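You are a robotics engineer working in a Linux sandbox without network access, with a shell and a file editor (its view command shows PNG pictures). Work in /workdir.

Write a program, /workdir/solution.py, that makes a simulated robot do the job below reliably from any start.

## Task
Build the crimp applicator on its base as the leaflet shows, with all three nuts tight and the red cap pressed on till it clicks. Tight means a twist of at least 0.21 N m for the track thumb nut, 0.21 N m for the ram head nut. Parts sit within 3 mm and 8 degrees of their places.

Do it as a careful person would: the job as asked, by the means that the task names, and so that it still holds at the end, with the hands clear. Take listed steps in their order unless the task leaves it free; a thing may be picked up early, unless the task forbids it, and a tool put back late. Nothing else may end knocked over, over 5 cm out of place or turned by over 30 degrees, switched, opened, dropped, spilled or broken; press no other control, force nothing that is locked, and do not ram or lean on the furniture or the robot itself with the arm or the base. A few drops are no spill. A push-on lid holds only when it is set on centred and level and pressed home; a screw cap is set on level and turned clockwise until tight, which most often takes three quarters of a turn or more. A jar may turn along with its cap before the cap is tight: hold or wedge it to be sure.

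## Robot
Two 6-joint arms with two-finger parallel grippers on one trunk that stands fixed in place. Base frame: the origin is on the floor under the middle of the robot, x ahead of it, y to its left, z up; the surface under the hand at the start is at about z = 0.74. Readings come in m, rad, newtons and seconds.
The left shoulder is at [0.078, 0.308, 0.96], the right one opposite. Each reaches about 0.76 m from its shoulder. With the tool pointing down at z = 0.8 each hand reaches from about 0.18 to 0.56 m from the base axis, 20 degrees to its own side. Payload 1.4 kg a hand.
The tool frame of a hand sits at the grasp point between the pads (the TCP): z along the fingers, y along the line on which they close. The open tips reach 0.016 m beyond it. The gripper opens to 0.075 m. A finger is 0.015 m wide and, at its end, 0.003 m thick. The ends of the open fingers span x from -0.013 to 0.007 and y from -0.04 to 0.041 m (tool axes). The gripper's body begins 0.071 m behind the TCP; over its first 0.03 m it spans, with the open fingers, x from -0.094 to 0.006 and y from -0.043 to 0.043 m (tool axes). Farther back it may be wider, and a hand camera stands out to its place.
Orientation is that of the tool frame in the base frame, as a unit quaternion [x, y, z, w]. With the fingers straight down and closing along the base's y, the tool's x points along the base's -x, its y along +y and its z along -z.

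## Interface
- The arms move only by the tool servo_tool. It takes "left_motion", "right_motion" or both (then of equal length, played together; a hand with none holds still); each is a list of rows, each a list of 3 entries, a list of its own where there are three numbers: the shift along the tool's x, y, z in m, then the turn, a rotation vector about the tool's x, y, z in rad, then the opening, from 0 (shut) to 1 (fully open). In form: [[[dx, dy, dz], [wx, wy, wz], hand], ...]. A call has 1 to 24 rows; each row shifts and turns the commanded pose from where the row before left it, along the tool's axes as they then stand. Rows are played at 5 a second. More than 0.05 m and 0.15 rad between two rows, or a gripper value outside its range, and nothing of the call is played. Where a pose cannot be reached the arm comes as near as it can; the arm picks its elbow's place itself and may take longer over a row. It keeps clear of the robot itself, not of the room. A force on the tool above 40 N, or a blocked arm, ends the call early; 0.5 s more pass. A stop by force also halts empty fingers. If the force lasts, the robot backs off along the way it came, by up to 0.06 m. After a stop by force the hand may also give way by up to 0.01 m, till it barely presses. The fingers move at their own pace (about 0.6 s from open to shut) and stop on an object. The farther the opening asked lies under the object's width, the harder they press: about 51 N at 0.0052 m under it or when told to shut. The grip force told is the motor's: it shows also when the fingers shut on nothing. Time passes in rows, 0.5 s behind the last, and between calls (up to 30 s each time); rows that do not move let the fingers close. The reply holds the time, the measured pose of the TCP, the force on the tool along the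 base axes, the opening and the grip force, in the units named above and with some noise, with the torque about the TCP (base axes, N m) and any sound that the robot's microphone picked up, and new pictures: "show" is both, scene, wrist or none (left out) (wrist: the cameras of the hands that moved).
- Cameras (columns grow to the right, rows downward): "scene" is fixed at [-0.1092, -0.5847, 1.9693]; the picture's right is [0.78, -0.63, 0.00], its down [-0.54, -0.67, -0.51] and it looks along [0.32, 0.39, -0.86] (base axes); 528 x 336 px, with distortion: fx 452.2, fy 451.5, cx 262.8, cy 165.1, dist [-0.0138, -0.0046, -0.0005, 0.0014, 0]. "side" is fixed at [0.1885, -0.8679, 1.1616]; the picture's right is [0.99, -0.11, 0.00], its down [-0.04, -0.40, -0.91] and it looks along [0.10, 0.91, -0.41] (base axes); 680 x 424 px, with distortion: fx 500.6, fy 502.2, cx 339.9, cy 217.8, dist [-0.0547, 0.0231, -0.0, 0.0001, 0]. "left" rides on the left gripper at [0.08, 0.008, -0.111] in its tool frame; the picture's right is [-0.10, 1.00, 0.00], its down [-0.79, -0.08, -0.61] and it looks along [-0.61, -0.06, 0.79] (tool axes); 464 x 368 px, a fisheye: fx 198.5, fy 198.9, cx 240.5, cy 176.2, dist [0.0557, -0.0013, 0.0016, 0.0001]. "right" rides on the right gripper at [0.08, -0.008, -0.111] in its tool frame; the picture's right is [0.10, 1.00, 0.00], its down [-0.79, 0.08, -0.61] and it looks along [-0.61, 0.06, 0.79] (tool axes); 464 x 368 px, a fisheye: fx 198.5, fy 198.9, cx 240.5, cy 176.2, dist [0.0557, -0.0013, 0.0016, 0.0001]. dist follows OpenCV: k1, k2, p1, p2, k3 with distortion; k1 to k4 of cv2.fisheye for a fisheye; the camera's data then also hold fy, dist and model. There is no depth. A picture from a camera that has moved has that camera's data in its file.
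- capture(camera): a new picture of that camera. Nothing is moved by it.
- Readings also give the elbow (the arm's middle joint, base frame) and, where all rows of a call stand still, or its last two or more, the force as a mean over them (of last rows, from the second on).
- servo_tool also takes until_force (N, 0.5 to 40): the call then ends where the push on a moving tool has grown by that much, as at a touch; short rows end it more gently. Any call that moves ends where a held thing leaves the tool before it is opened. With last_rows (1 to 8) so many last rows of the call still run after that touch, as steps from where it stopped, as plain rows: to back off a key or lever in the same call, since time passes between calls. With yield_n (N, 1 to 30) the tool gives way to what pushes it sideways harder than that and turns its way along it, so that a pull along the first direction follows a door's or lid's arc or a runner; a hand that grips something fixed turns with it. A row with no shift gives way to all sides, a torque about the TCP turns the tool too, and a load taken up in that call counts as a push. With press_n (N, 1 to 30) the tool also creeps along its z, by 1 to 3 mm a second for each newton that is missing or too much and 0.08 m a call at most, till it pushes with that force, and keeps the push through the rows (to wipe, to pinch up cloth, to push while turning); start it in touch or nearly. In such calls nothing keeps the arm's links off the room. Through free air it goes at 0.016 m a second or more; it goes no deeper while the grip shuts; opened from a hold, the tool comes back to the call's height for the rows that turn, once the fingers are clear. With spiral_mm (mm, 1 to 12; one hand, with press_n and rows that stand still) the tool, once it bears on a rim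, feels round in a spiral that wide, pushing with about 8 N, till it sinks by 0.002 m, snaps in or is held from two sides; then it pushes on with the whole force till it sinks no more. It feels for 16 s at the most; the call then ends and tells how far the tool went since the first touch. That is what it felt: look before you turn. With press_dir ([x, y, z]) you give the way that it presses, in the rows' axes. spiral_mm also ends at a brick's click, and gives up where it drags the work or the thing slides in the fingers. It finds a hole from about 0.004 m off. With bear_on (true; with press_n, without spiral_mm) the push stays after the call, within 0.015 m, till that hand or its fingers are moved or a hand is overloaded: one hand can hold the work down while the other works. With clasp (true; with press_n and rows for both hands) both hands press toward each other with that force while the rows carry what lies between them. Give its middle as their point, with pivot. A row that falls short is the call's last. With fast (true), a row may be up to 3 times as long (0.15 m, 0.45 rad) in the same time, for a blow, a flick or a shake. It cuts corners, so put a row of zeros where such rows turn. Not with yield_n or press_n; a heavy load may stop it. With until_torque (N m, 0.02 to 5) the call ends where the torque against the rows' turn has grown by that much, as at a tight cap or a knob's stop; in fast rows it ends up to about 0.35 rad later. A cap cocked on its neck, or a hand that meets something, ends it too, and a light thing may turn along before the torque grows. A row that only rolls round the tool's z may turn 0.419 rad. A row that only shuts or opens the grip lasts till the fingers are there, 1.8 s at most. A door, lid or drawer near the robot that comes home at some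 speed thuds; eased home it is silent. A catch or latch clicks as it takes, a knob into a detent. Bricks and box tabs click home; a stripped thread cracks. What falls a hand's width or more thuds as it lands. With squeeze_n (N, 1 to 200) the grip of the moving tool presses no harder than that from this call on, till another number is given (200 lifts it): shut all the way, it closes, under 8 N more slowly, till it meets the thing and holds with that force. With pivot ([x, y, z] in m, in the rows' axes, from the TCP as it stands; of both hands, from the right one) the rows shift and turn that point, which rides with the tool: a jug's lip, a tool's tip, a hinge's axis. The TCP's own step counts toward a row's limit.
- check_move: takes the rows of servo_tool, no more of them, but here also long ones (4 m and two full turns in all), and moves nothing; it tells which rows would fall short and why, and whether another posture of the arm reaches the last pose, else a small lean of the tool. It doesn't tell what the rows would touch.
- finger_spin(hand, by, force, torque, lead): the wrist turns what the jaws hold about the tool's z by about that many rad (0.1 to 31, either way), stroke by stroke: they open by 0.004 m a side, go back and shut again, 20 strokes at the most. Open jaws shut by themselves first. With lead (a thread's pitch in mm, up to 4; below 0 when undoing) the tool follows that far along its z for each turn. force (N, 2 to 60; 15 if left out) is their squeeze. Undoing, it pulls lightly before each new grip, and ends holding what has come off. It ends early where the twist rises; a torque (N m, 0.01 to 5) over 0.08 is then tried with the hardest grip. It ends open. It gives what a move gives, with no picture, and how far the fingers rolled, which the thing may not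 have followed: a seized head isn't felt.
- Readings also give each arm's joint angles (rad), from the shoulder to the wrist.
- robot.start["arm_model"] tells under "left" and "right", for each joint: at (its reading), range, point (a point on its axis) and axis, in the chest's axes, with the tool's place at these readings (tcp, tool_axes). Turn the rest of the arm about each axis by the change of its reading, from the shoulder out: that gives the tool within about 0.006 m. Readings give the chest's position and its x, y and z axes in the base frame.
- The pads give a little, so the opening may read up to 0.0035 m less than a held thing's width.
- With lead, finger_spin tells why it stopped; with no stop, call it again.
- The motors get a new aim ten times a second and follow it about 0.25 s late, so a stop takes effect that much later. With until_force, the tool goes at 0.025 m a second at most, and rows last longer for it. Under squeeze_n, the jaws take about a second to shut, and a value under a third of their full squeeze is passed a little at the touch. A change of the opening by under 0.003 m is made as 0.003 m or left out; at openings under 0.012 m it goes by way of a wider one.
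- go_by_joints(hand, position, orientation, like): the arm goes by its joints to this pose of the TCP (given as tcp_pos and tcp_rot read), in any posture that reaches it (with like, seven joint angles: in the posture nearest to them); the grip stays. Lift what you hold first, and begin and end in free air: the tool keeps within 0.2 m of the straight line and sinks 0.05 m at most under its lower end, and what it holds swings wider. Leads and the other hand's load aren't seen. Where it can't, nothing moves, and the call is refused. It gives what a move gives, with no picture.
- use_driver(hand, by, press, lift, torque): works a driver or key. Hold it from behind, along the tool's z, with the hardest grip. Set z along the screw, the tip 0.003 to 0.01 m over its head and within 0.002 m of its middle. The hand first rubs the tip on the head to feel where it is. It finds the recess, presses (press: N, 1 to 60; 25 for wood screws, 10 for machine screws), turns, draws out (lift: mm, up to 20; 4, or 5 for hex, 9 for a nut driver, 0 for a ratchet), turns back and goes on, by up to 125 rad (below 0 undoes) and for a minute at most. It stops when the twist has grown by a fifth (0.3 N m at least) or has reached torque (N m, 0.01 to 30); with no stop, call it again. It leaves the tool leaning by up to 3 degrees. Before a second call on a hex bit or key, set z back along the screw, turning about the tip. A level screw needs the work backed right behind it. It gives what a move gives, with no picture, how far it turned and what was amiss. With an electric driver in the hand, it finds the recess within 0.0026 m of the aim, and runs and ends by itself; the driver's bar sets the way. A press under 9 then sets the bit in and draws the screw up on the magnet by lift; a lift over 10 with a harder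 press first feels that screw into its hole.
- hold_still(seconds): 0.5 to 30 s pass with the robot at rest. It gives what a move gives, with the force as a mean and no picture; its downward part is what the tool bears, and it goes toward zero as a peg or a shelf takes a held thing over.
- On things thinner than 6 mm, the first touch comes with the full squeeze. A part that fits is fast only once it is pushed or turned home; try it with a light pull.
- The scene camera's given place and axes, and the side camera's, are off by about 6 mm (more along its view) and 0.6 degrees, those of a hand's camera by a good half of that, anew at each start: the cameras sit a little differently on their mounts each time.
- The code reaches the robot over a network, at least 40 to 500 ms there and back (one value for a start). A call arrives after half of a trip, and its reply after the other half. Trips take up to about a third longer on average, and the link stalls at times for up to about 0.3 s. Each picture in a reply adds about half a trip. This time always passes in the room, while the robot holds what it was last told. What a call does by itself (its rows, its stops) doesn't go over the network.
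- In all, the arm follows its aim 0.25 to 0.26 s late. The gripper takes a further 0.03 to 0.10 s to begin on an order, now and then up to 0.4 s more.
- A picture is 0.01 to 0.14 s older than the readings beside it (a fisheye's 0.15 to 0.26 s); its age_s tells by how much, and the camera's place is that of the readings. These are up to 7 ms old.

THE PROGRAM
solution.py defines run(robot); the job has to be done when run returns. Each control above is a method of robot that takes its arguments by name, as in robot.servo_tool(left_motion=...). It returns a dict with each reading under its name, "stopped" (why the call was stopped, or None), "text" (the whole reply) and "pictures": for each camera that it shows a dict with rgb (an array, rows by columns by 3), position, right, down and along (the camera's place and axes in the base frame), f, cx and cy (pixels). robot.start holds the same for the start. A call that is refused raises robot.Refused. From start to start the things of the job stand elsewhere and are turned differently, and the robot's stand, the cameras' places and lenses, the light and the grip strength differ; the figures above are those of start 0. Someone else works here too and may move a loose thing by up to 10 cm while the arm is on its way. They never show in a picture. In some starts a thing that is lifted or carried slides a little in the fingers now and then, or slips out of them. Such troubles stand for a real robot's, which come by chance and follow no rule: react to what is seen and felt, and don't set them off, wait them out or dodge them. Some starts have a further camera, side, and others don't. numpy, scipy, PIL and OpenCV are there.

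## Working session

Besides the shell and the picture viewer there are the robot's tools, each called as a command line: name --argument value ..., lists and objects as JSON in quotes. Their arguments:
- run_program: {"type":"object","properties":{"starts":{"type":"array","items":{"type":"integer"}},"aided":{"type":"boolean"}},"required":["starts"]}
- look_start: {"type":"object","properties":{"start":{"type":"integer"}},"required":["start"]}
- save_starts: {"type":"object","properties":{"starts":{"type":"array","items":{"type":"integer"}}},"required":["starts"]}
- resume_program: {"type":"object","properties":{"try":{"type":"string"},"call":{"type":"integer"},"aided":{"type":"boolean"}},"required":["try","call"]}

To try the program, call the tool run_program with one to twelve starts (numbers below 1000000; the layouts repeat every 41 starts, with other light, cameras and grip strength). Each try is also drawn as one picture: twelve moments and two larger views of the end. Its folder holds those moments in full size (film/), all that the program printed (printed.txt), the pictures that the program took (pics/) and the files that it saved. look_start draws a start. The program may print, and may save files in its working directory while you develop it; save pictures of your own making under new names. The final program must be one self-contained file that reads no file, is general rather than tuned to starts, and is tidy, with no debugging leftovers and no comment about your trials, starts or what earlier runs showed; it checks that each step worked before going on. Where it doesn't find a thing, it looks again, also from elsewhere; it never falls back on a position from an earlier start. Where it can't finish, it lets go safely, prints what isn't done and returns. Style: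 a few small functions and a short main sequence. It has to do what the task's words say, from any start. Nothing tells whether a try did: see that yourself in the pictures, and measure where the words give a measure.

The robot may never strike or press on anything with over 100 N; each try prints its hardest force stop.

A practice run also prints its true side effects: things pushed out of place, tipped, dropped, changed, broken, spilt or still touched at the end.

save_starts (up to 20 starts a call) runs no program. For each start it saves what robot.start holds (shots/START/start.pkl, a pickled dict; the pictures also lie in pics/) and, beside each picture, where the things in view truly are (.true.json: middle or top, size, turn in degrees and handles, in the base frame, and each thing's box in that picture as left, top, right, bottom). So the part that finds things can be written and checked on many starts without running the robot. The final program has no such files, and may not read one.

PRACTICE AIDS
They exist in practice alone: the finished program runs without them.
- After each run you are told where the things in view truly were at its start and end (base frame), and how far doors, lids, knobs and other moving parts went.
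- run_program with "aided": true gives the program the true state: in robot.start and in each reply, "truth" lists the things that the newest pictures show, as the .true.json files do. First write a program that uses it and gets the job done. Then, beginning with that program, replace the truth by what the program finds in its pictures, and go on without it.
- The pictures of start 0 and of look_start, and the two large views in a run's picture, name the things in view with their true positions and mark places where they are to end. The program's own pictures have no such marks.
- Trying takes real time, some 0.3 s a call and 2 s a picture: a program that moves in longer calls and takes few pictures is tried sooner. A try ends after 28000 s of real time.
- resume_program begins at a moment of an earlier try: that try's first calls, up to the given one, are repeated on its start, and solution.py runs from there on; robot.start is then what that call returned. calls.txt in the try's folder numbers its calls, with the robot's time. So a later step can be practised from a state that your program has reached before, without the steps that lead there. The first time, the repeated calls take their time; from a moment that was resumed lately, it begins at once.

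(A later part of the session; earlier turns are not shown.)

```bash
cd /workdir; cat src/e_arm.py src/f_calibrate.py
```

```text
# ---------------------------------------------------------------- one arm

FRICTION = np.array([0.17, 0.8, 0.33, 0.22, 0.25, 0.2]) * DEG
STIFFNESS = np.array([80.0, 80, 80, 20, 12, 10])
BACKLASH = 0.16 * DEG
SHOULDER = np.array([0, 1, 0, 0, 0, 0])
PARKED = np.array([0, 0.1, 1.62, 1.42, 0, 0])
# Doubts about an arm's joint zeros, sag, backlash, stand and camera mount.
TUNING_DOUBT = np.r_[spread(0, 3)[3:], spread(0, 3)[3:], np.array([0.01, 0.1, 0.15, 0.6, 0.6, 0.01]) * DEG,
                     np.array([0.2, 0.04, 0.04, 0.04, 0.04, 0.1]) * DEG, spread(3, 0.7), spread(3.5, 0.4)]


class Arm:
    def __init__(self, robot, side):
        self.robot, self.side, self.sign = robot, side, {"right": 1, "left": -1}[side]
        self.tuning, self.slack, self.droop = np.zeros(30), np.zeros(6), np.zeros(6)
        self.joints, self.grip, self.load, self.stop, self.heard = None, 1.0, None, "", ""
        self.read(robot.start)
        self.aim = forward(self.sign, self.joints)
        self.told_mount = inverse(self.aim) @ camera_pose(robot.start["pictures"][side])
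        self.sight = View(robot.start["pictures"][side], self.told_mount)

    def read(self, reply):
        """Takes in a reply; the joint angles are sharpened with the finer reading of the hand's pose."""
        self.reply = reply
        angles = np.array(reply[self.side + "_joint angles"])[[0, 1, 3, 4, 5, 6]] - [0, 0, 0, 0, np.pi / 2, 0]
        joints = angles * [self.sign, 1, 1, 1, self.sign, self.sign]
        told = pose(reply[self.side + "_tcp_pos"], Rotation.from_quat(reply[self.side + "_tcp_rot"]).as_matrix())
        noise = np.r_[spread(0.1, 0.07), np.full(6, 0.04 * DEG)]
        rates = np.vstack([jacobian(self.sign, joints), np.eye(6)]) / noise[:, None]
        errors = np.r_[gap(told, forward(self.sign, joints)), np.zeros(6)] / noise
        self.pass_through(joints + np.linalg.lstsq(rates, errors, rcond=None)[0])
        self.width, self.force = reply[self.side + "_width"], np.array(reply[self.side + "_wrist_force"])

    def call(self, tool, **arguments):
        try:
            reply = getattr(self.robot, tool)(**arguments)
        except self.robot.Refused as refusal:
            raise Trouble(f"the {self.side} arm refused a move: {refusal}") from None
        self.heard += " ".join(line for line in reply["text"].split("\n") if line.startswith("heard"))
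        if "heard" in reply["text"]:
            note("  ", [line for line in reply["text"].split("\n") if "heard" in line])
        return reply

    def pass_through(self, joints):
        if self.joints is not None:
            self.slack = np.clip(self.slack + (joints - self.joints) / BACKLASH, -1, 1)
        self.joints = joints

    def errors(self, joints, slack, tuning):
        return tuning[:6] + tuning[6:12] * weight_levers(self.sign, joints) - tuning[12:18] * slack

    def stand(self, tuning):
        foot = pose(shoulder(self.sign))
        return nudged(foot, tuning[18:24]) @ inverse(foot)

    def hand_at(self, joints, slack=0.0, tuning=None):
        """Where the hand truly is when the motors read these angles."""
        tuning = self.tuning if tuning is None else tuning
        return self.stand(tuning) @ forward(self.sign, joints + self.errors(joints, slack, tuning))

    def joints_for(self, hands):
        true = backward(self.sign, inverse(self.stand(self.tuning)) @ hands)
        joints = true
        for _ in range(3):
            joints = true - self.errors(joints, 0.0, self.tuning)
        return joints

    @property
    def hand(self):
        return self.hand_at(self.joints, self.slack)

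    @property
    def mount(self):
        return nudged(self.told_mount, self.tuning[24:])

    def would_see(self, hands, points):
        """For each pose of the open hand and each point: whether the camera would have it in its picture."""
        local, sight = carry(inverse(hands), points).reshape(-1, 3), self.sight.moved(self.mount)
        shown = sight.within(sight.project(local), 12)
        shown[shown] = ~hidden(sight.eye, local[shown], hand_shape(75).planes, -3 * MM)
        return shown.reshape(len(hands), -1)

    def body(self):
        """The hand and what it holds, as things in the room."""
        things = [(hand_with_camera(round(self.width / MM)), self.hand)]
        return things + [(self.load.shape, self.hand @ self.load.in_hand)] if self.load else things

    def zones(self):
        return [(LINK_ZONE, at) for at in links(self.sign, self.joints)] + [(HAND_ZONE, self.hand)]

    def look(self):
        """A picture from the hand's camera, taken again if the arm had not come to rest."""
        for _ in range(4):
            before = self.joints
            reply = self.call("servo_tool", **{self.side + "_motion": [[[0, 0, 0], [0, 0, 0], self.grip]]}, show="wrist")
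            self.read(reply)
            if np.abs(self.joints - before).max() < 0.5 * DEG:
                break
            note("  not at rest", (self.joints - before) / DEG)
        picture = reply["pictures"][self.side]
        record(self, reply)
        riders = [(hand_shape(round(self.width / MM)), self.hand)]
        if self.load:
            riders.append((self.load.shape, self.hand @ self.load.in_hand))
        return View(picture, self.hand @ self.mount, riders)

    def send(self, aims, grip=None, rest=2, **options):
        """Plays the motor aims as rows, with one grip for all or one for each. Returns whether all were played."""
        targets = list(forward(self.sign, np.reshape(aims, (-1, 6))))
        grips = np.clip(np.broadcast_to(self.grip if grip is None else grip, max(len(targets), 1)), 0, 1).tolist()
        limits = np.array([0.048, 0.145]) * (3 if options.get("fast") else 1)
        last, rows, self.grip = self.aim, [], grips[-1]
        for target, opening in zip(targets, grips):
            start, way = last, gap(target, last)
            count = int((norm(way.reshape(2, 3)) / limits).max()) + 1
            for i in range(count):
                following = nudged(start, way * (i + 1) / count)
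                last, step = following, gap(inverse(last) @ following, np.eye(4)).round(7)
                rows.append([step[:3].tolist(), step[3:].tolist(), opening])
        rows += [[[0, 0, 0], [0, 0, 0], self.grip]] * rest
        for first in range(0, len(rows), 24):
            reply = self.call("servo_tool", **{self.side + "_motion": rows[first:first + 24]}, **options)
            if reply["stopped"] or "short" in reply["text"]:
                note("stopped:", reply["stopped"], [line for line in reply["text"].split("\n") if "short" in line])
                self.read(reply)
                self.aim, self.grip, self.stop = forward(self.sign, self.joints), grips[0], reply["stopped"] or ""
                self.anchor(forward(self.sign, self.aim_for(self.joints)))
                return False
        self.aim, self.reply = last, reply
        return True

    def anchor(self, aim):
        """Aims the motors at a pose near by, so that the commanded pose is known exactly."""
        like = np.insert(self.joints * [self.sign, 1, 1, 1, self.sign, self.sign] + [0, 0, 0, 0, np.pi / 2, 0], 2, 0)
        with contextlib.suppress(Trouble):
            self.read(self.call("go_by_joints", hand=self.side, position=aim[:3, 3].tolist(), like=like.tolist(),
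                                orientation=Rotation.from_matrix(aim[:3, :3]).as_quat().tolist()))
            self.aim = aim

    def follow(self, path, grip=None, rest=2, free=True, push=0.0):
        """Moves through the joint angles of the path, with the aims leading by the joints' friction."""
        aims, last, way = [], self.joints, np.zeros(6)
        for joints in path:
            moving = np.abs(joints - last) > 0.03 * DEG
            way, last = np.where(moving, np.sign(joints - last), way), np.where(moving, joints, last)
            aims.append(self.aim_for(joints) + way * FRICTION)
        if not self.send(np.array(aims) + push, grip, rest):
            raise Surprise(f"the {self.side} arm was stopped")
        for joints in path[:-1]:
            self.pass_through(joints)
        self.read(self.reply)
        if free:
            self.droop = np.clip(self.droop + 0.4 * (path[-1] - self.joints), -1.5 * DEG, 1.5 * DEG)

    def strain(self, joints, force):
        """How far the aims must lead the joints for the hand to bear on something with this force."""
        return jacobian(self.sign, joints)[:3].T @ force / STIFFNESS

    def aim_for(self, joints):
        """The aims that hold the joints at these angles against the weight of the arm and its load."""
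        return joints + self.droop + (self.strain(joints, self.load.kind.weight * UP) if self.load else 0)

    def bear(self, joints, force, shake=0):
        """Pushes toward the posture with the force, shaking the joints loose so many times."""
        lead = self.strain(joints, force)
        aim = self.aim_for(joints) + lead + FRICTION * SHOULDER * np.sign(lead)
        signs = np.array([(1, 0, 1, -1, 1, 1), (1, 0, -1, 1, -1, -1), (-1, 0, -1, 1, -1, 1), (-1, 0, 1, -1, 1, -1)] * shake)
        if not self.send([aim, *(aim + signs.reshape(-1, 6) * (2 * FRICTION + 0.3 * DEG)), aim], rest=1):
            raise Trouble(f"the {self.side} arm was stopped")
        self.read(self.reply)

    def straight(self, start, goal, pace):
        """The joint angles along a straight line of the hand."""
        step = gap(goal, start)
        count = int(max(norm(step[:3]) / pace, norm(step[3:]) / 0.12)) + 1
        path = self.joints_for(nudged(start, np.arange(1, count + 1)[:, None] / count * step))
        if joint_room(path).min() < -0.04:
            raise Trouble(f"the {self.side} arm can't go straight there")
        return path

    def glide(self, goal, pace=10 * MM, **options):
        self.follow(self.straight(self.hand_at(self.joints), goal, pace), **options)

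    def open_to(self, width, rest=3, **options):
        self.send([], width / OPENING, rest, **options)
        self.read(self.reply)

    def bulk(self, joints, things, width=None, limit=15 * MM):
        """How far the hand and its load stay from the things in these postures."""
        hands = self.hand_at(joints)
        room = clearance(hand_with_camera(round((width or self.width) / MM)), hands, things, limit)
        if self.load:
            room = np.minimum(room, clearance(self.load.shape, hands @ self.load.in_hand, things, limit))
        return room

    def between(self, start, goal, pace):
        hands = forward(self.sign, np.linspace(start, goal, 9))
        steps = gap(hands[1:], hands[:-1])
        count = max(8 * norm(steps[:, :3]).max() / pace, 8 * norm(steps[:, 3:]).max() / 0.13, np.abs(goal - start).max() / 0.11)
        return np.linspace(start, goal, int(count) + 2)[1:]

    def exits(self, joints):
        """Postures over this one: straight up if that is in reach, else by raising the shoulder."""
        heights = np.array([0.03, 0.06, 0.1, 0.14, 0.2])
        over = self.joints_for(raised(self.hand_at(joints), heights))
        lifted = np.clip(joints + heights[:, None] / 0.45 * [0, -1, 0, 1, 0, 0], JOINT_LOW, JOINT_HIGH)
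        return np.where(joint_room(over)[:, None] > 0.02, over, lifted)

    def route(self, goal, things, width):
        """The shortest chain of postures that leads clear of the things."""
        hubs = [PARKED + [swing * self.sign, 0, 0, 0, 0, 0] for swing in (-0.5, 0, 0.45)]
        stops = np.array([self.joints, goal, *self.exits(self.joints), *self.exits(goal), *hubs])
        places = self.hand_at(stops)[:, :3, 3]
        lengths = norm(places[:, None] - places) + 0.05 * norm(stops[:, None] - stops) + 0.01
        end_rooms, clear = self.bulk(stops[:2], things, width) - 1.5 * MM, set()
        while True:
            before, chain = dijkstra(lengths, indices=1, return_predecessors=True)[1], [0]
            if before[0] < 0:
                raise Trouble(f"the {self.side} arm finds no clear way")
            while chain[-1] != 1:
                chain.append(before[chain[-1]])
            for a, b in sorted(set(zip(chain, chain[1:])) - clear):
                leg = self.between(stops[a], stops[b], 12 * MM)
                from_ends = norm(self.hand_at(leg)[:, None, :3, 3] - places[:2])
                needed = np.minimum(14 * MM, (end_rooms + 0.15 * np.maximum(from_ends - 0.03, 0)).min(1))
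                if (self.bulk(leg, things, width) < needed).any():
                    lengths[a, b] = lengths[b, a] = np.inf
                    break
                clear.add((a, b))
            else:
                return stops[chain]

    def travel(self, goal, things, width=None):
        """Goes to the posture by a way that stays clear of the things, and opens to the width as it arrives."""
        if joint_room(goal) < -0.02:
            raise Trouble(f"the {self.side} arm can't reach there")
        if width and width < self.width - 3 * MM:
            self.open_to(width, rest=1)
        stops, path = self.route(goal, things, self.width), []
        for a, b in zip(stops, stops[1:]):
            path += [*self.between(a, b, 0.03), b]
        grips = np.full(len(path), self.grip)
        if width and width > self.width + 3 * MM:
            cramped = np.flatnonzero(self.bulk(np.array(path[:-2] or path), things, width) < 10 * MM)
            grips[min(cramped.max(initial=-1) + 2, len(path) - 1):] = width / OPENING
        self.follow(path, grips, rest=0)


# ---------------------------------------------------------------- finding the base and tuning the arms on it

def top_view(view, xs, ys, height):
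    """The picture laid flat on a level plane, rows along x; NaN where the plane is not seen."""
    points = np.stack(np.broadcast_arrays(xs[:, None], ys, height), -1)
    pixels = view.project(points)
    shown = view.within(pixels)
    shown[shown] = ~hidden(view.eye, points[shown], placed_planes(view.riders), -4 * MM)
    return np.where(shown[..., None], sample(view.image, pixels), np.nan)


def patches(views, shape, tint, low, high):
    """Poses at which the pictures show a patch of the tint like the shape's plate, the likeliest first."""
    cell = 4 * MM
    xs, ys = (np.arange(a, b, cell) for a, b in zip(low, high))
    greys = np.log(np.array([top_view(view, xs, ys, TABLE_Z + shape.corners[0][:, 2].max()) for view in views]) + 5) @ tint
    counts = np.isfinite(greys).sum(0)
    grey = np.nansum(greys, 0) / np.maximum(counts, 1)
    grey = np.where(counts, np.clip(grey - np.median(grey[counts > 0]), -0.1, 0.6), 0).astype(np.float32)
    grid = np.stack(np.meshgrid(*[np.arange(-55, 56) * cell] * 2, indexing="ij"), -1)
    found = []
    for yaw in np.arange(-30, 31, 3) * DEG:
        local = grid @ turn("z", yaw)[:2, :2]
        outside = [np.maximum(local - each.max(0)[:2], each.min(0)[:2] - local).max(-1) for each in shape.corners]
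        inner = (outside[0] < 0) & np.all([each > 8 * MM for each in outside[1:]], 0)
        outer = (outside[0] > 0) & (outside[0] < 25 * MM)
        scores = cv2.filter2D(grey, -1, inner / inner.sum() - 0.7 * outer / outer.sum(), borderType=cv2.BORDER_CONSTANT)
        i, j = np.unravel_index(scores.argmax(), scores.shape)
        found.append((scores.max(), shift(xs[i], ys[j], TABLE_Z) @ turn("z", yaw)))
    return [at for _, at in sorted(found, key=lambda item: -item[0])[:6]]


def fit_base(view, guesses, radius, seated=()):
    """The base's pose near one of the guesses, with the parts of the given steps on it."""
    def screens(at):
        return [(step.kind.shape, at @ step.seat) for step in seated]

    doubt = spread(15, 4)
    starts = [view.slid(BASE, guess, radius, screens(guess)) for guess in guesses]
    fits = [fit(BASE, start, [view], doubt, screens(start), WIDE, view_error=spread(0.02, 0.01)) for start in starts]
    best = max(fits, key=lambda found: found.support)
    return fit(BASE, best.at, [view], doubt, screens(best.at), MEDIUM, view_error=spread(0.2, 0.07))


def on_table(at):
    return shift(*at[:2, 3], TABLE_Z) @ turn("z", heading(at))


def tuning_postures(arm, base, things, count):
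    """Postures, as unlike each other as can be, from which the camera has a good view of the base."""
    hands = lookouts(arm.sign)
    keep = (norm((hands @ arm.mount)[:, :3, 3] - base[:3, 3]) < 0.32) & (hands[:, 2, 3] > TABLE_Z + 0.15)
    hands = hands[keep & (hands[:, 2, 2] < -0.6) & (arm.sign * (hands[:, 1, 3] - base[1, 3]) < 0.08)][:1500]
    hands = hands[carry(hands, hand_with_camera(75).vertices)[..., 2].min(1) > TABLE_Z + 0.135]
    joints = arm.joints_for(hands[arm.would_see(hands, carry(base, BASE.points[::25])).mean(1) > 0.85])
    joints = joints[(joint_room(joints) > 0.03) & (arm.bulk(joints, things) >= 15 * MM)]
    chosen = [arm.joints]
    for _ in range(min(count, len(joints))):
        apart = norm((joints[:, None] - chosen) * [2, 2, 1.5, 1, 1.5, 0.6]).min(1)
        chosen.append(joints[apart.argmax()])
    note("tuning from", len(joints))
    return shortest_tour(chosen[0], chosen[1:])


def shortest_tour(start, postures):
    tour = [start]
    while postures:
        tour.append(postures.pop(int(np.argmin(norm(np.array(postures) - tour[-1])))))
    return tour[1:]


def root(information):
    values, vectors = np.linalg.eigh((information + information.T) / 2)
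    return (vectors * np.sqrt(np.maximum(values, 0))).T


def tune(sightings, fingers, base):
    """Sets the arms' tunings so that all their sightings agree on one level base. Returns it and the misses."""
    arms = [arm for arm in sightings if sightings[arm]]
    data = [[np.array(column) for column in zip(*sightings[arm])] for arm in arms]

    def level_base(values):
        return nudged(base, [values[0], values[1], 0, 0, 0, values[2]])

    def misses(values):
        for arm, tuning, (joints, slack, seen, _) in zip(arms, values[3:].reshape(-1, 30), data):
            cameras = arm.hand_at(joints, slack, tuning) @ nudged(arm.told_mount, tuning[24:])
            yield gap(cameras @ seen, level_base(values))

    def residuals(values):
        parts = [values[:3]]
        for arm, tuning, miss, (*_, weights) in zip(arms, values[3:].reshape(-1, 30), misses(values), data):
            parts += [tuning / TUNING_DOUBT, (weights @ miss[..., None]).ravel()]
            if arm in fingers:
                seen, weight = fingers[arm]
                parts.append(weight @ gap(nudged(arm.told_mount, tuning[24:]) @ seen, np.eye(4)))
        return np.concatenate(parts)

    values = least_squares(residuals, np.concatenate([np.zeros(3)] + [arm.tuning for arm in arms]), loss="soft_l1",
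                           f_scale=2, x_scale=np.r_[0.01, 0.01, 0.02, np.tile(TUNING_DOUBT, len(arms))], ftol=1e-4).x
    for arm, tuning in zip(arms, values[3:].reshape(-1, 30)):
        arm.tuning = tuning
    return level_base(values), np.vstack(list(misses(values)))


def fit_fingers(arm, views):
    """The hand's pose in the camera's frame, from its fingers' edges, and how firmly they tell it."""
    shape, copies = hand_shape(75), [view.moved(arm.mount) for view in views]
    starts = [view.slid(shape, np.eye(4), 16, twists=(0,)) for view in copies[:3]]
    found = max((fit(shape, np.eye(4), copies, spread(3.5, 0.5), (), WIDE, start, spread(0.02, 0.01)) for start in starts),
                key=lambda found: found.support)
    note(arm.side, "fingers", gap(found.at, np.eye(4)) * 1e3, found.support)
    blur = inverse(np.eye(6) + found.information * spread(0.3, 0.2) ** 2) @ found.information
    return inverse(arm.mount) @ found.at, root(blur)


def park(arm, things):
    goal = PARKED + [-0.45 * arm.sign, 0, 0, 0, 0, 0]
    if norm(arm.joints - goal) > 0.1:
        arm.travel(goal, things)


def search_base(arm, things, seated=(), guesses=()):
    """Looks for the base from high over the middle of the table. Returns the view and the fit."""
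    for x, pitch, yaw in ((0.38, -24, 0), (0.42, -37, 0), (0.41, -24, 0.3), (0.35, -22, -0.3), (0.44, -34, 0.6)):
        hand = shift(x, -0.07 * arm.sign, 0.95) @ turn("z", yaw * arm.sign) @ turn("y", pitch * DEG) @ FINGERS_DOWN
        arm.travel(arm.joints_for(hand), things)
        view = arm.look()
        found = fit_base(view, [*guesses, *patches([view], BASE, (0, 0, -1), (0.22, -0.36), (0.8, 0.4))], 22, seated)
        note("search", found.support, found.likeness, found.count, found.at[:3, 3])
        if found.support > GOOD_BASE:
            return view, found
    raise Trouble("the base is not to be seen")


GOOD_BASE = 0.25


def calibrate(arms):
    """Tunes both arms on the base and returns its pose; starts afresh if the base is moved meanwhile."""
    room = [(TABLE, shift(z=TABLE_Z)), (TRUNK, np.eye(4))]
    for arm in arms:
        arm.anchor(arm.aim)
        park(arm, room)
    for _ in range(4):
        sightings, fingers, base = {arm: [] for arm in arms}, {}, None
        for arm, count in ((arms[0], 9), (arms[1], 9), (arms[0], 0)):
            view, found = search_base(arm, room, guesses=[] if base is None else [base])
            base = on_table(found.at) if base is None else base
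            things, views = room + [(BASE, base), (LEAFLET, base)], []
            for joints in [None] + tuning_postures(arm, base, things, count):
                if joints is not None:
                    arm.travel(joints, things)
                    view = arm.look()
                    found = fit_base(view, [base], 20 if len(views) < 5 else 8)
                note(arm.side, round(found.support, 2), found.count, gap(found.at, base) * 1e3) if found.support < 0.35 else None
                views.append(view)
                if found.support > GOOD_BASE:
                    sightings[arm].append((arm.joints, arm.slack, inverse(view.at) @ found.at, root(found.information)))
                    if len(views) == 3:
                        fingers[arm] = fit_fingers(arm, views)
                    base, misses = tune(sightings, fingers, base)
            park(arm, things)
        for _ in range(2):
            if norm(misses[:, :3]).max() > 2.5 * MM:
                arm, number = [(arm, i) for arm in arms for i in range(len(sightings[arm]))][norm(misses[:, :3]).argmax()]
                note("outlier", arm.side, number, norm(misses[:, :3]).max())
                del sightings[arm][number]
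                base, misses = tune(sightings, fingers, base)
        note("misses", norm(misses[:, :3]) * 1e3)
        if min(len(seen) for seen in sightings.values()) >= 8 and norm(misses[:, :3]).max() < 2.5 * MM:
            return base
    raise Trouble("the arms could not be tuned on the base")
```

```bash
cd /workdir; cat src/g_bench.py src/h_finding.py
```

```text
# ---------------------------------------------------------------- what is known of the bench

@dataclass(eq=False)
class Part:
    kind: Kind
    at: np.ndarray              # where it lies loose, or lay last
    merit: float = 0.0          # how well the pictures showed it there; 0 while its place is not known
    level: bool = True          # whether it lies in one of its ways, and does not lean on something
    in_hand: np.ndarray = None  # where it is in the hand that holds it
    as_taken: np.ndarray = None  # where it was taken to be when the fingers shut

    @property
    def shape(self):
        return self.kind.shape

    @property
    def centre(self):
        return self.kind.centre(self.at)


class Bench:
    def __init__(self, arms, base):
        self.arms, self.base, self.first_base = arms, base, base
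        self.boards = [base @ LEFT_PLACE, base @ RIGHT_PLACE]
        self.loose = [Part(step.kind, self.boards[step.kind not in LEFT_KINDS]) for step in STEPS]
        self.seated, self.misses, self.dice = [], [], np.random.default_rng(0)
        self.stale = True  # whether things have to be looked for afresh
        self.turns = 0.0   # how far the nut that was set on last has been turned

    def floor(self):
        return [(TABLE, shift(z=TABLE_Z)), (LEFT_BOARD, self.boards[0]), (RIGHT_BOARD, self.boards[1])]

    def applicator(self, without=None):
        return [(BASE, self.base)] + [(step.kind.shape, self.base @ step.seat) for step in self.seated if step is not without]

    def lying(self, without=()):
        """The loose parts whose places are known."""
        return [(part.shape, part.at) for part in self.loose if part.merit and part not in without]

    def things(self, without=None):
        """Everything that stands on the table and the boards."""
        fixed = [(TRUNK, np.eye(4)), (LEAFLET, self.first_base), (NEIGHBOURS, self.first_base), (HOLDERS, self.boards[1])]
        return fixed + self.applicator(without) + self.lying([without])

    def other(self, arm):
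        return self.arms[arm is self.arms[0]]

    def obstacles(self, arm):
        return self.floor() + self.things() + self.other(arm).zones()

    def at_home(self, kind, at):
        return kind in HOMES and norm(kind.centre(at) - kind.centre(self.boards[1] @ HOMES[kind])) < 6 * MM

    def lift(self, part):
        """How far the part has to be raised to be clear of what it lies in or on."""
        pins = [(step.entry + 4) * MM + TABLE_Z - part.at[2, 3] for step in STEPS
                if step.kind is part.kind and norm((self.base @ step.seat - part.at)[:2, 3]) < 6 * MM]
        return max([part.kind.lift * MM if self.at_home(part.kind, part.at) else 30 * MM] + pins)

    def times_missed(self, kind, at):
        """How often a close look has not borne out a part of this kind there."""
        return sum(other is kind and norm(centre - kind.centre(at)) < 12 * MM for other, centre in self.misses)

    def call_on(self, arm):
        """Gets the other arm out of this one's way."""
        park(self.other(arm), self.obstacles(self.other(arm)))

    def see_base(self, view):
        """The base's pose as this view has it."""
        found = fit(BASE, self.base, [view], spread(2, 0.5), self.applicator()[1:], MEDIUM, view_error=spread(0.02, 0.01))
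        if found.support < 0.35:
            note("  base first", round(found.support, 2), found.count, mmdeg(gap(found.at, self.base)))
            again = best_fit(BASE, self.base, [view], np.diag(spread(3, 0.5)), self.applicator()[1:], 8, spread(0.02, 0.01))
            found = max(found, again, key=lambda found: found.support)
        note("  base", round(found.support, 2), found.count, mmdeg(gap(found.at, self.base)))
        if found.support < 0.24:
            show(view, BASE, found.at)
            raise Surprise("the base is not where it was")
        return found.at

    def find_base(self, arm):
        self.call_on(arm)
        found = on_table(search_base(arm, self.obstacles(arm), self.seated, [self.base])[1].at)
        if np.abs(gap(found, self.base) / spread(3, 1)).max() > 1:
            note("base moved", mmdeg(gap(found, self.base)))
            self.base = found


# ---------------------------------------------------------------- finding the boards and the loose parts

SURVEY_ERROR = spread(1.2, 0.4)
CELL = np.array([1.6, 1.6, 3.0]) * MM
# Colours beside the boards', as logarithms of red to green, blue to green and green; and how far they stray.
SHADES = np.array([(1, -1, 0), (0, -1, 1), (0, 1, 0)], np.float32).T
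TABLE_SHADE = np.array([-0.09, 0.07, -0.24])
COLOURS = {"gold": ((0.19, -0.8, -0.1), (0.1, 0.35, 0.8)), "orange": ((0.44, -0.48, -0.4), (0.15, 0.2, 0.7)),
           "red": ((0.95, 0.05, -0.9), (0.35, 0.18, 0.7)), "black": ((0.02, 0, -1.1), (0.07, 0.07, 0.42)),
           "silver": ((-0.013, 0.04, 0), (0.03, 0.022, 0.55))}


def find_board(views, board, usual, others):
    low, high = usual[:2, 3] - 0.27, usual[:2, 3] + 0.27
    fits = [fit(board, guess, views, spread((8, 8, 0.1), (0.05, 0.05, 3)), others, WIDE, view_error=SURVEY_ERROR)
            for guess in patches(views, board, (1, 0, 0), low, high)[:3]]
    return max(fits, key=lambda found: found.support)


def floor_heights(bench, points):
    """How high over the table the boards and the base's plate are under these points."""
    heights = np.zeros(points.shape[:-1])
    for shape, at in bench.floor()[1:] + [(BASE, bench.base)]:
        inside = (np.abs(carry(inverse(at), points)[..., :2]) < shape.bounds[1, :2]).all(-1)
        heights[inside] = shape.corners[0][:, 2].max()
    return heights


class Evidence:
    """A view with, for each pixel, how far it sees and how like each of the colours it is."""

    def __init__(self, bench, view, screens):
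        self.view, self.depths = view, view.depths(screens)
        shades = np.log(cv2.GaussianBlur(view.image, (0, 0), 0.7) + 3) @ SHADES
        shades -= self.colour_cast(bench, shades)
        self.colours = np.dstack([np.exp(-0.5 * norm((shades - mean) / stray) ** 3) for mean, stray in COLOURS.values()])

    def colour_cast(self, bench, shades):
        spots = carry(bench.first_base, np.mgrid[-0.21:0.15:0.008, -0.44:0.44:0.008, 0:1].reshape(3, -1).T)
        heights = floor_heights(bench, spots)
        pixels, weights = self.weigh((spots + heights[:, None] * UP)[None])
        seen = (weights[0] > 0.2 * weights.max()) & (heights < 10 * MM)
        return np.median(sample(shades, pixels)[0][seen] - (heights[seen, None] == 0) * TABLE_SHADE, 0) if seen.any() else 0

    def weigh(self, points):
        pixels, distances = self.view.project(points), norm(points - self.view.eye)
        return pixels, (sample(self.depths, pixels) > distances) * np.minimum(0.3 / distances, 1.3) ** 3


class Volume:
    """What the views agree on at each point of a box over the table: colours and level edges."""

    def __init__(self, bench, evidence, low, high):
        self.low = low
        grid = low + np.moveaxis(np.indices(np.ceil((high - low) / CELL).astype(int)), 0, -1) * CELL
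        self.spots, self.size = grid[:, :, 0], np.array(grid.shape[:3])
        self.floor = TABLE_Z + floor_heights(bench, self.spots)
        edges, weights = np.zeros(self.size, np.complex64), np.full(self.size, 0.5, np.float32)
        colours = np.zeros((*self.size, len(COLOURS)), np.float32)
        for each, layer in itertools.product(evidence, range(self.size[2])):
            ends = np.clip((each.view.eye - low + [[-0.3], [0.3]]) / CELL, 0, self.size).astype(int)
            window = slice(*ends[:, 0]), slice(*ends[:, 1]), layer
            if grid[window].size:
                pixels, weight = each.weigh(grid[window])
                weight, flat = cv2.erode(weight, np.ones((3, 3))), sample(each.view.image, pixels)
                slopes = (cv2.Sobel(flat, -1, 0, 1) + 1j * cv2.Sobel(flat, -1, 1, 0)) / 8
                strength = norm(slopes) + 1e-3
                edges[window] -= weight * (slopes ** 2).sum(-1) / (strength * (strength + 12))
                colours[window] += weight[..., None] * sample(each.colours, pixels)
                weights[window] += weight
        edges /= weights
        self.edges = edges - gaussian_filter(edges, (3, 3, 0))
        self.colours = dict(zip(COLOURS, np.moveaxis(colours / weights[..., None], -1, 0).copy()))

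    def read(self, values, points):
        cells = np.clip(((points - self.low) / CELL + 0.5).astype(np.int32), 0, self.size - 1)
        return values[tuple(np.moveaxis(cells, -1, 0)[:values.ndim])]

    def merits(self, look, poses):
        """How well each pose explains the pictures: the colour inside the part but not round it, and its edges."""
        poses = poses.astype(np.float32)
        ways = look.tangents @ (poses[:, 0, :3] + 1j * poses[:, 1, :3]).T
        edges = (self.read(self.edges, carry(poses, look.edges)) * ways.T.conj() ** 2).real.mean(1)
        return self.read(self.colours[look.colour], carry(poses, look.points)) @ look.signs + 1.5 * edges

    def dropped(self, look, poses):
        """The poses, lowered or raised till the part touches what is under it."""
        feet = carry(poses, look.feet)
        return raised(poses, (self.read(self.floor, feet) - feet[..., 2]).max(1))


@dataclass
class Look:
    """How a part shows from above, as points in its own frame."""
    colour: str
    points: np.ndarray  # just inside and just outside it
    signs: np.ndarray
    edges: np.ndarray
    tangents: np.ndarray
    feet: np.ndarray


@lru_cache(None)
def look_of(kind, way):
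    """The look of a part that lies in one of its ways, or, with None, of what stands out of its holder."""
    shape, rng = kind.shape, np.random.default_rng(0)
    up = (UPRIGHT if way is None else kind.ways[way])[2, :3]
    bottom, sky = (shape.vertices @ up).min(), shape.bounds.mean(0) + up
    standing = way is None or way == len(kind.rests)
    low, high = (0.45 * shape.bounds[1, 2], 1) if standing else (bottom + 2 * MM, bottom + 45 * MM)
    points = rng.uniform(shape.bounds[0] - 5 * MM, shape.bounds[1] + 5 * MM, (20000, 3))
    points = points[(points @ up > low) & (points @ up < high)]
    depths = np.min([(points @ planes[:, :3].T + planes[:, 3]).max(1) for planes, colour in zip(shape.planes, shape.colours) if colour], 0)
    inside = points[(depths < -0.7 * MM) & (depths > -3 * MM)][:70]
    outside = points[(depths > 2 * MM) & (depths < 4.5 * MM) & ~hidden(sky, points, shape.planes)][:80]
    edges, tangents = shape.outline(sky)
    shown = ~hidden(sky, edges, shape.planes) & (np.abs(tangents @ up) < 0.7) & (edges @ up > low) & (edges @ up < high)
    shown = rng.permutation(np.flatnonzero(shown))[:70]
    feet = shape.probes[np.argsort(shape.probes @ up)[:len(shape.probes) // 2]]
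    signs = np.r_[np.full(len(inside), 1 / len(inside)), np.full(len(outside), -1 / len(outside))]
    arrays = np.vstack([inside, outside]), signs, edges[shown], tangents[shown], feet[::1 + len(feet) // 60]
    return Look(shape.colours[0], *[array.astype(np.float32) for array in arrays])


def rough_poses(volume, kind, way, allowed, count):
    """The best level poses of a part that lies so, well apart from each other."""
    look, lying, stride = look_of(kind, way), kind.resting(np.zeros(3), kind.ways[way]), 1 + int(kind.size / 0.035)
    inside = carry(lying, look.points[look.signs > 0])
    heart, layers = inside[norm(inside - inside.mean(0)).argmin()] * [1, 1, 0], slice(12) if way < len(kind.rests) else slice(15, None)
    stride = stride if way < len(kind.rests) else 1
    spots = volume.spots[::stride, ::stride][(allowed & (volume.colours[look.colour][:, :, layers].max(2) > 0.35))[::stride, ::stride]]
    merits, poses = [], []
    for yaw in [0] if kind.is_round and abs(lying[2, 2]) > 0.9 else np.arange(0, 360, 22.5 / stride ** 0.8) * DEG:
        level = pose(spots) @ turn("z", yaw) @ pose(-heart) @ lying
        poses.append(raised(level, volume.read(volume.floor, kind.centre(level)) - TABLE_Z))
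        merits.append(volume.merits(look, poses[-1]))
    poses, chosen = np.vstack(poses)[np.argsort(-np.concatenate(merits))], []
    marks = kind.centre(poses) if kind.size < 0.07 else carry(poses, kind.shape.bounds).reshape(-1, 6) / 2
    while len(poses) and len(chosen) < count:
        chosen.append(poses[0])
        apart = norm(marks - marks[0]) > 12 * MM
        poses, marks = poses[apart], marks[apart]
    return chosen


def polished(volume, kind, way, at):
    """The merit of the best pose round about, in which the part may also lean, and that pose."""
    look, rng, middle = look_of(kind, way), np.random.default_rng(0), pose(kind.shape.bounds.mean(0))
    doubt = spread((2.5, 2.5, 0), np.array([1, 1, 0.7]) * min(18, 1.0 / kind.size))
    steps = rng.normal(size=(500, 6)) * doubt
    for number in range(5):
        steps[30::3, 3:5] = 0
        leaning = nudged(nudged(at @ middle, steps * [1, 1, 1, 0, 0, 1]), steps * [0, 0, 0, 1, 1, 0])
        poses = volume.dropped(look, leaning @ inverse(middle))
        merits = volume.merits(look, poses)
        best = np.argsort(15 * kind.centre(poses)[:, 2] - merits)[:25]
        steps = np.tile(steps[best], (12, 1))
        steps[25:] += rng.normal(size=(275, 6)) * doubt * 0.5 ** (1 + number / 2)
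    return merits[best[0]], poses[best[0]]


def candidates(bench, evidence, volume, kind, allowed, count):
    """Merits and poses in which the views may show a part of this kind."""
    found = [polished(volume, kind, way, at) for way in range(len(kind.ways))
             for at in rough_poses(volume, kind, way, allowed, count)]
    home = bench.boards[1] @ HOMES[kind] if kind in HOMES else None
    if home is not None and volume.read(allowed, kind.centre(home)):
        corners = carry(home, kind.shape.vertices)
        tall = Volume(bench, evidence, corners.min(0) - 15 * MM, corners.max(0) + 15 * MM)
        about = nudged(home, np.random.default_rng(0).normal(size=(200, 6)) * spread((1.5, 1.5, 0.5), 0.5))
        found.append((tall.merits(look_of(kind, None), about).max() + 0.15, home))
    return found


def hypotheses(bench, views, parts, radius, count):
    """Merits, kinds and poses for the parts, within the radius of where they were last thought to be."""
    screens = bench.applicator() + [(HOLDERS, bench.boards[1])] + bench.lying(parts)
    evidence = [Evidence(bench, view, screens) for view in views]
    centres, margin = np.array([part.centre for part in parts]), radius + max(part.kind.size for part in parts) / 2 + 8 * MM
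    height = 0.084 if any(len(part.kind.ways) > len(part.kind.rests) for part in parts) else 0.054
    table = bench.first_base[:3, 3] + [(-0.29, -0.64, 0), (0.2, 0.62, height)]
    volume = Volume(bench, evidence, np.maximum(centres.min(0) - margin - UP, table[0]), np.minimum(centres.max(0) + margin + UP, table[1]))
    local, found = carry(inverse(bench.first_base), volume.spots), []
    for kind in dict.fromkeys(part.kind for part in parts):
        near = np.any([norm((volume.spots - part.centre)[..., :2]) < radius + kind.size / 8 for part in parts if part.kind is kind], 0)
        allowed = near & (local[..., 0] > -0.258) & (local[..., 0] < 0.165) & (local[..., 1] > -0.53)
        for merit, at in candidates(bench, evidence, volume, kind, allowed, count):
            others = [thing for thing in screens if thing[0] is not HOLDERS or not bench.at_home(kind, at)]
            if merit > 0.25 and not any(clash((kind.shape, at), thing) for thing in others):
                found.append((merit, kind, at))
    return sorted(found, key=lambda each: -each[0])


def clash(first, second):
    """Whether much of one thing would be inside the other, or just over or under it."""
    for (shape, at), (other, other_at) in ((first, second), (second, first)):
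        points = carry(at, shape.filling)
        depths = [other.distances(carry(inverse(other_at), points + lift * MM * UP)) for lift in ((0,) if other is BASE else (-7, 0, 7))]
        if np.mean(np.min(depths, 0) < -0.5 * MM) > 0.25:
            return True
    return False


def locate(bench, views, parts, radius):
    """Gives the parts the places that together explain the views best, and their merits; 0 where there is none."""
    found = hypotheses(bench, views, parts, radius, 5) if parts else []
    for part in parts:
        part.merit = 0
    if not found:
        return
    merits, kinds, poses = zip(*found)
    rows = [[each is kind for each in kinds] for kind in set(kinds)]
    limits = [sum(part.kind is kind for part in parts) for kind in set(kinds)]
    for i, j in itertools.combinations(range(len(found)), 2):
        near = norm(kinds[i].centre(poses[i]) - kinds[j].centre(poses[j])) < (kinds[i].size + kinds[j].size) / 2
        if near and clash((kinds[i].shape, poses[i]), (kinds[j].shape, poses[j])):
            rows.append(np.isin(np.arange(len(found)), (i, j)))
            limits.append(1)
    worths = np.array([merit ** 2 * kind.size ** 0.5 * 0.5 ** bench.times_missed(kind, at) for merit, kind, at in found])
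    chosen = milp(-worths, integrality=np.ones(len(found)), bounds=(0, 1), constraints=(np.array(rows, float), 0, limits)).x > 0.5
    for merit, kind, at in itertools.compress(found, chosen):
        part = min((part for part in parts if part.kind is kind and not part.merit), key=lambda part: norm(part.centre - kind.centre(at)))
        part.at, part.merit = at, merit
```

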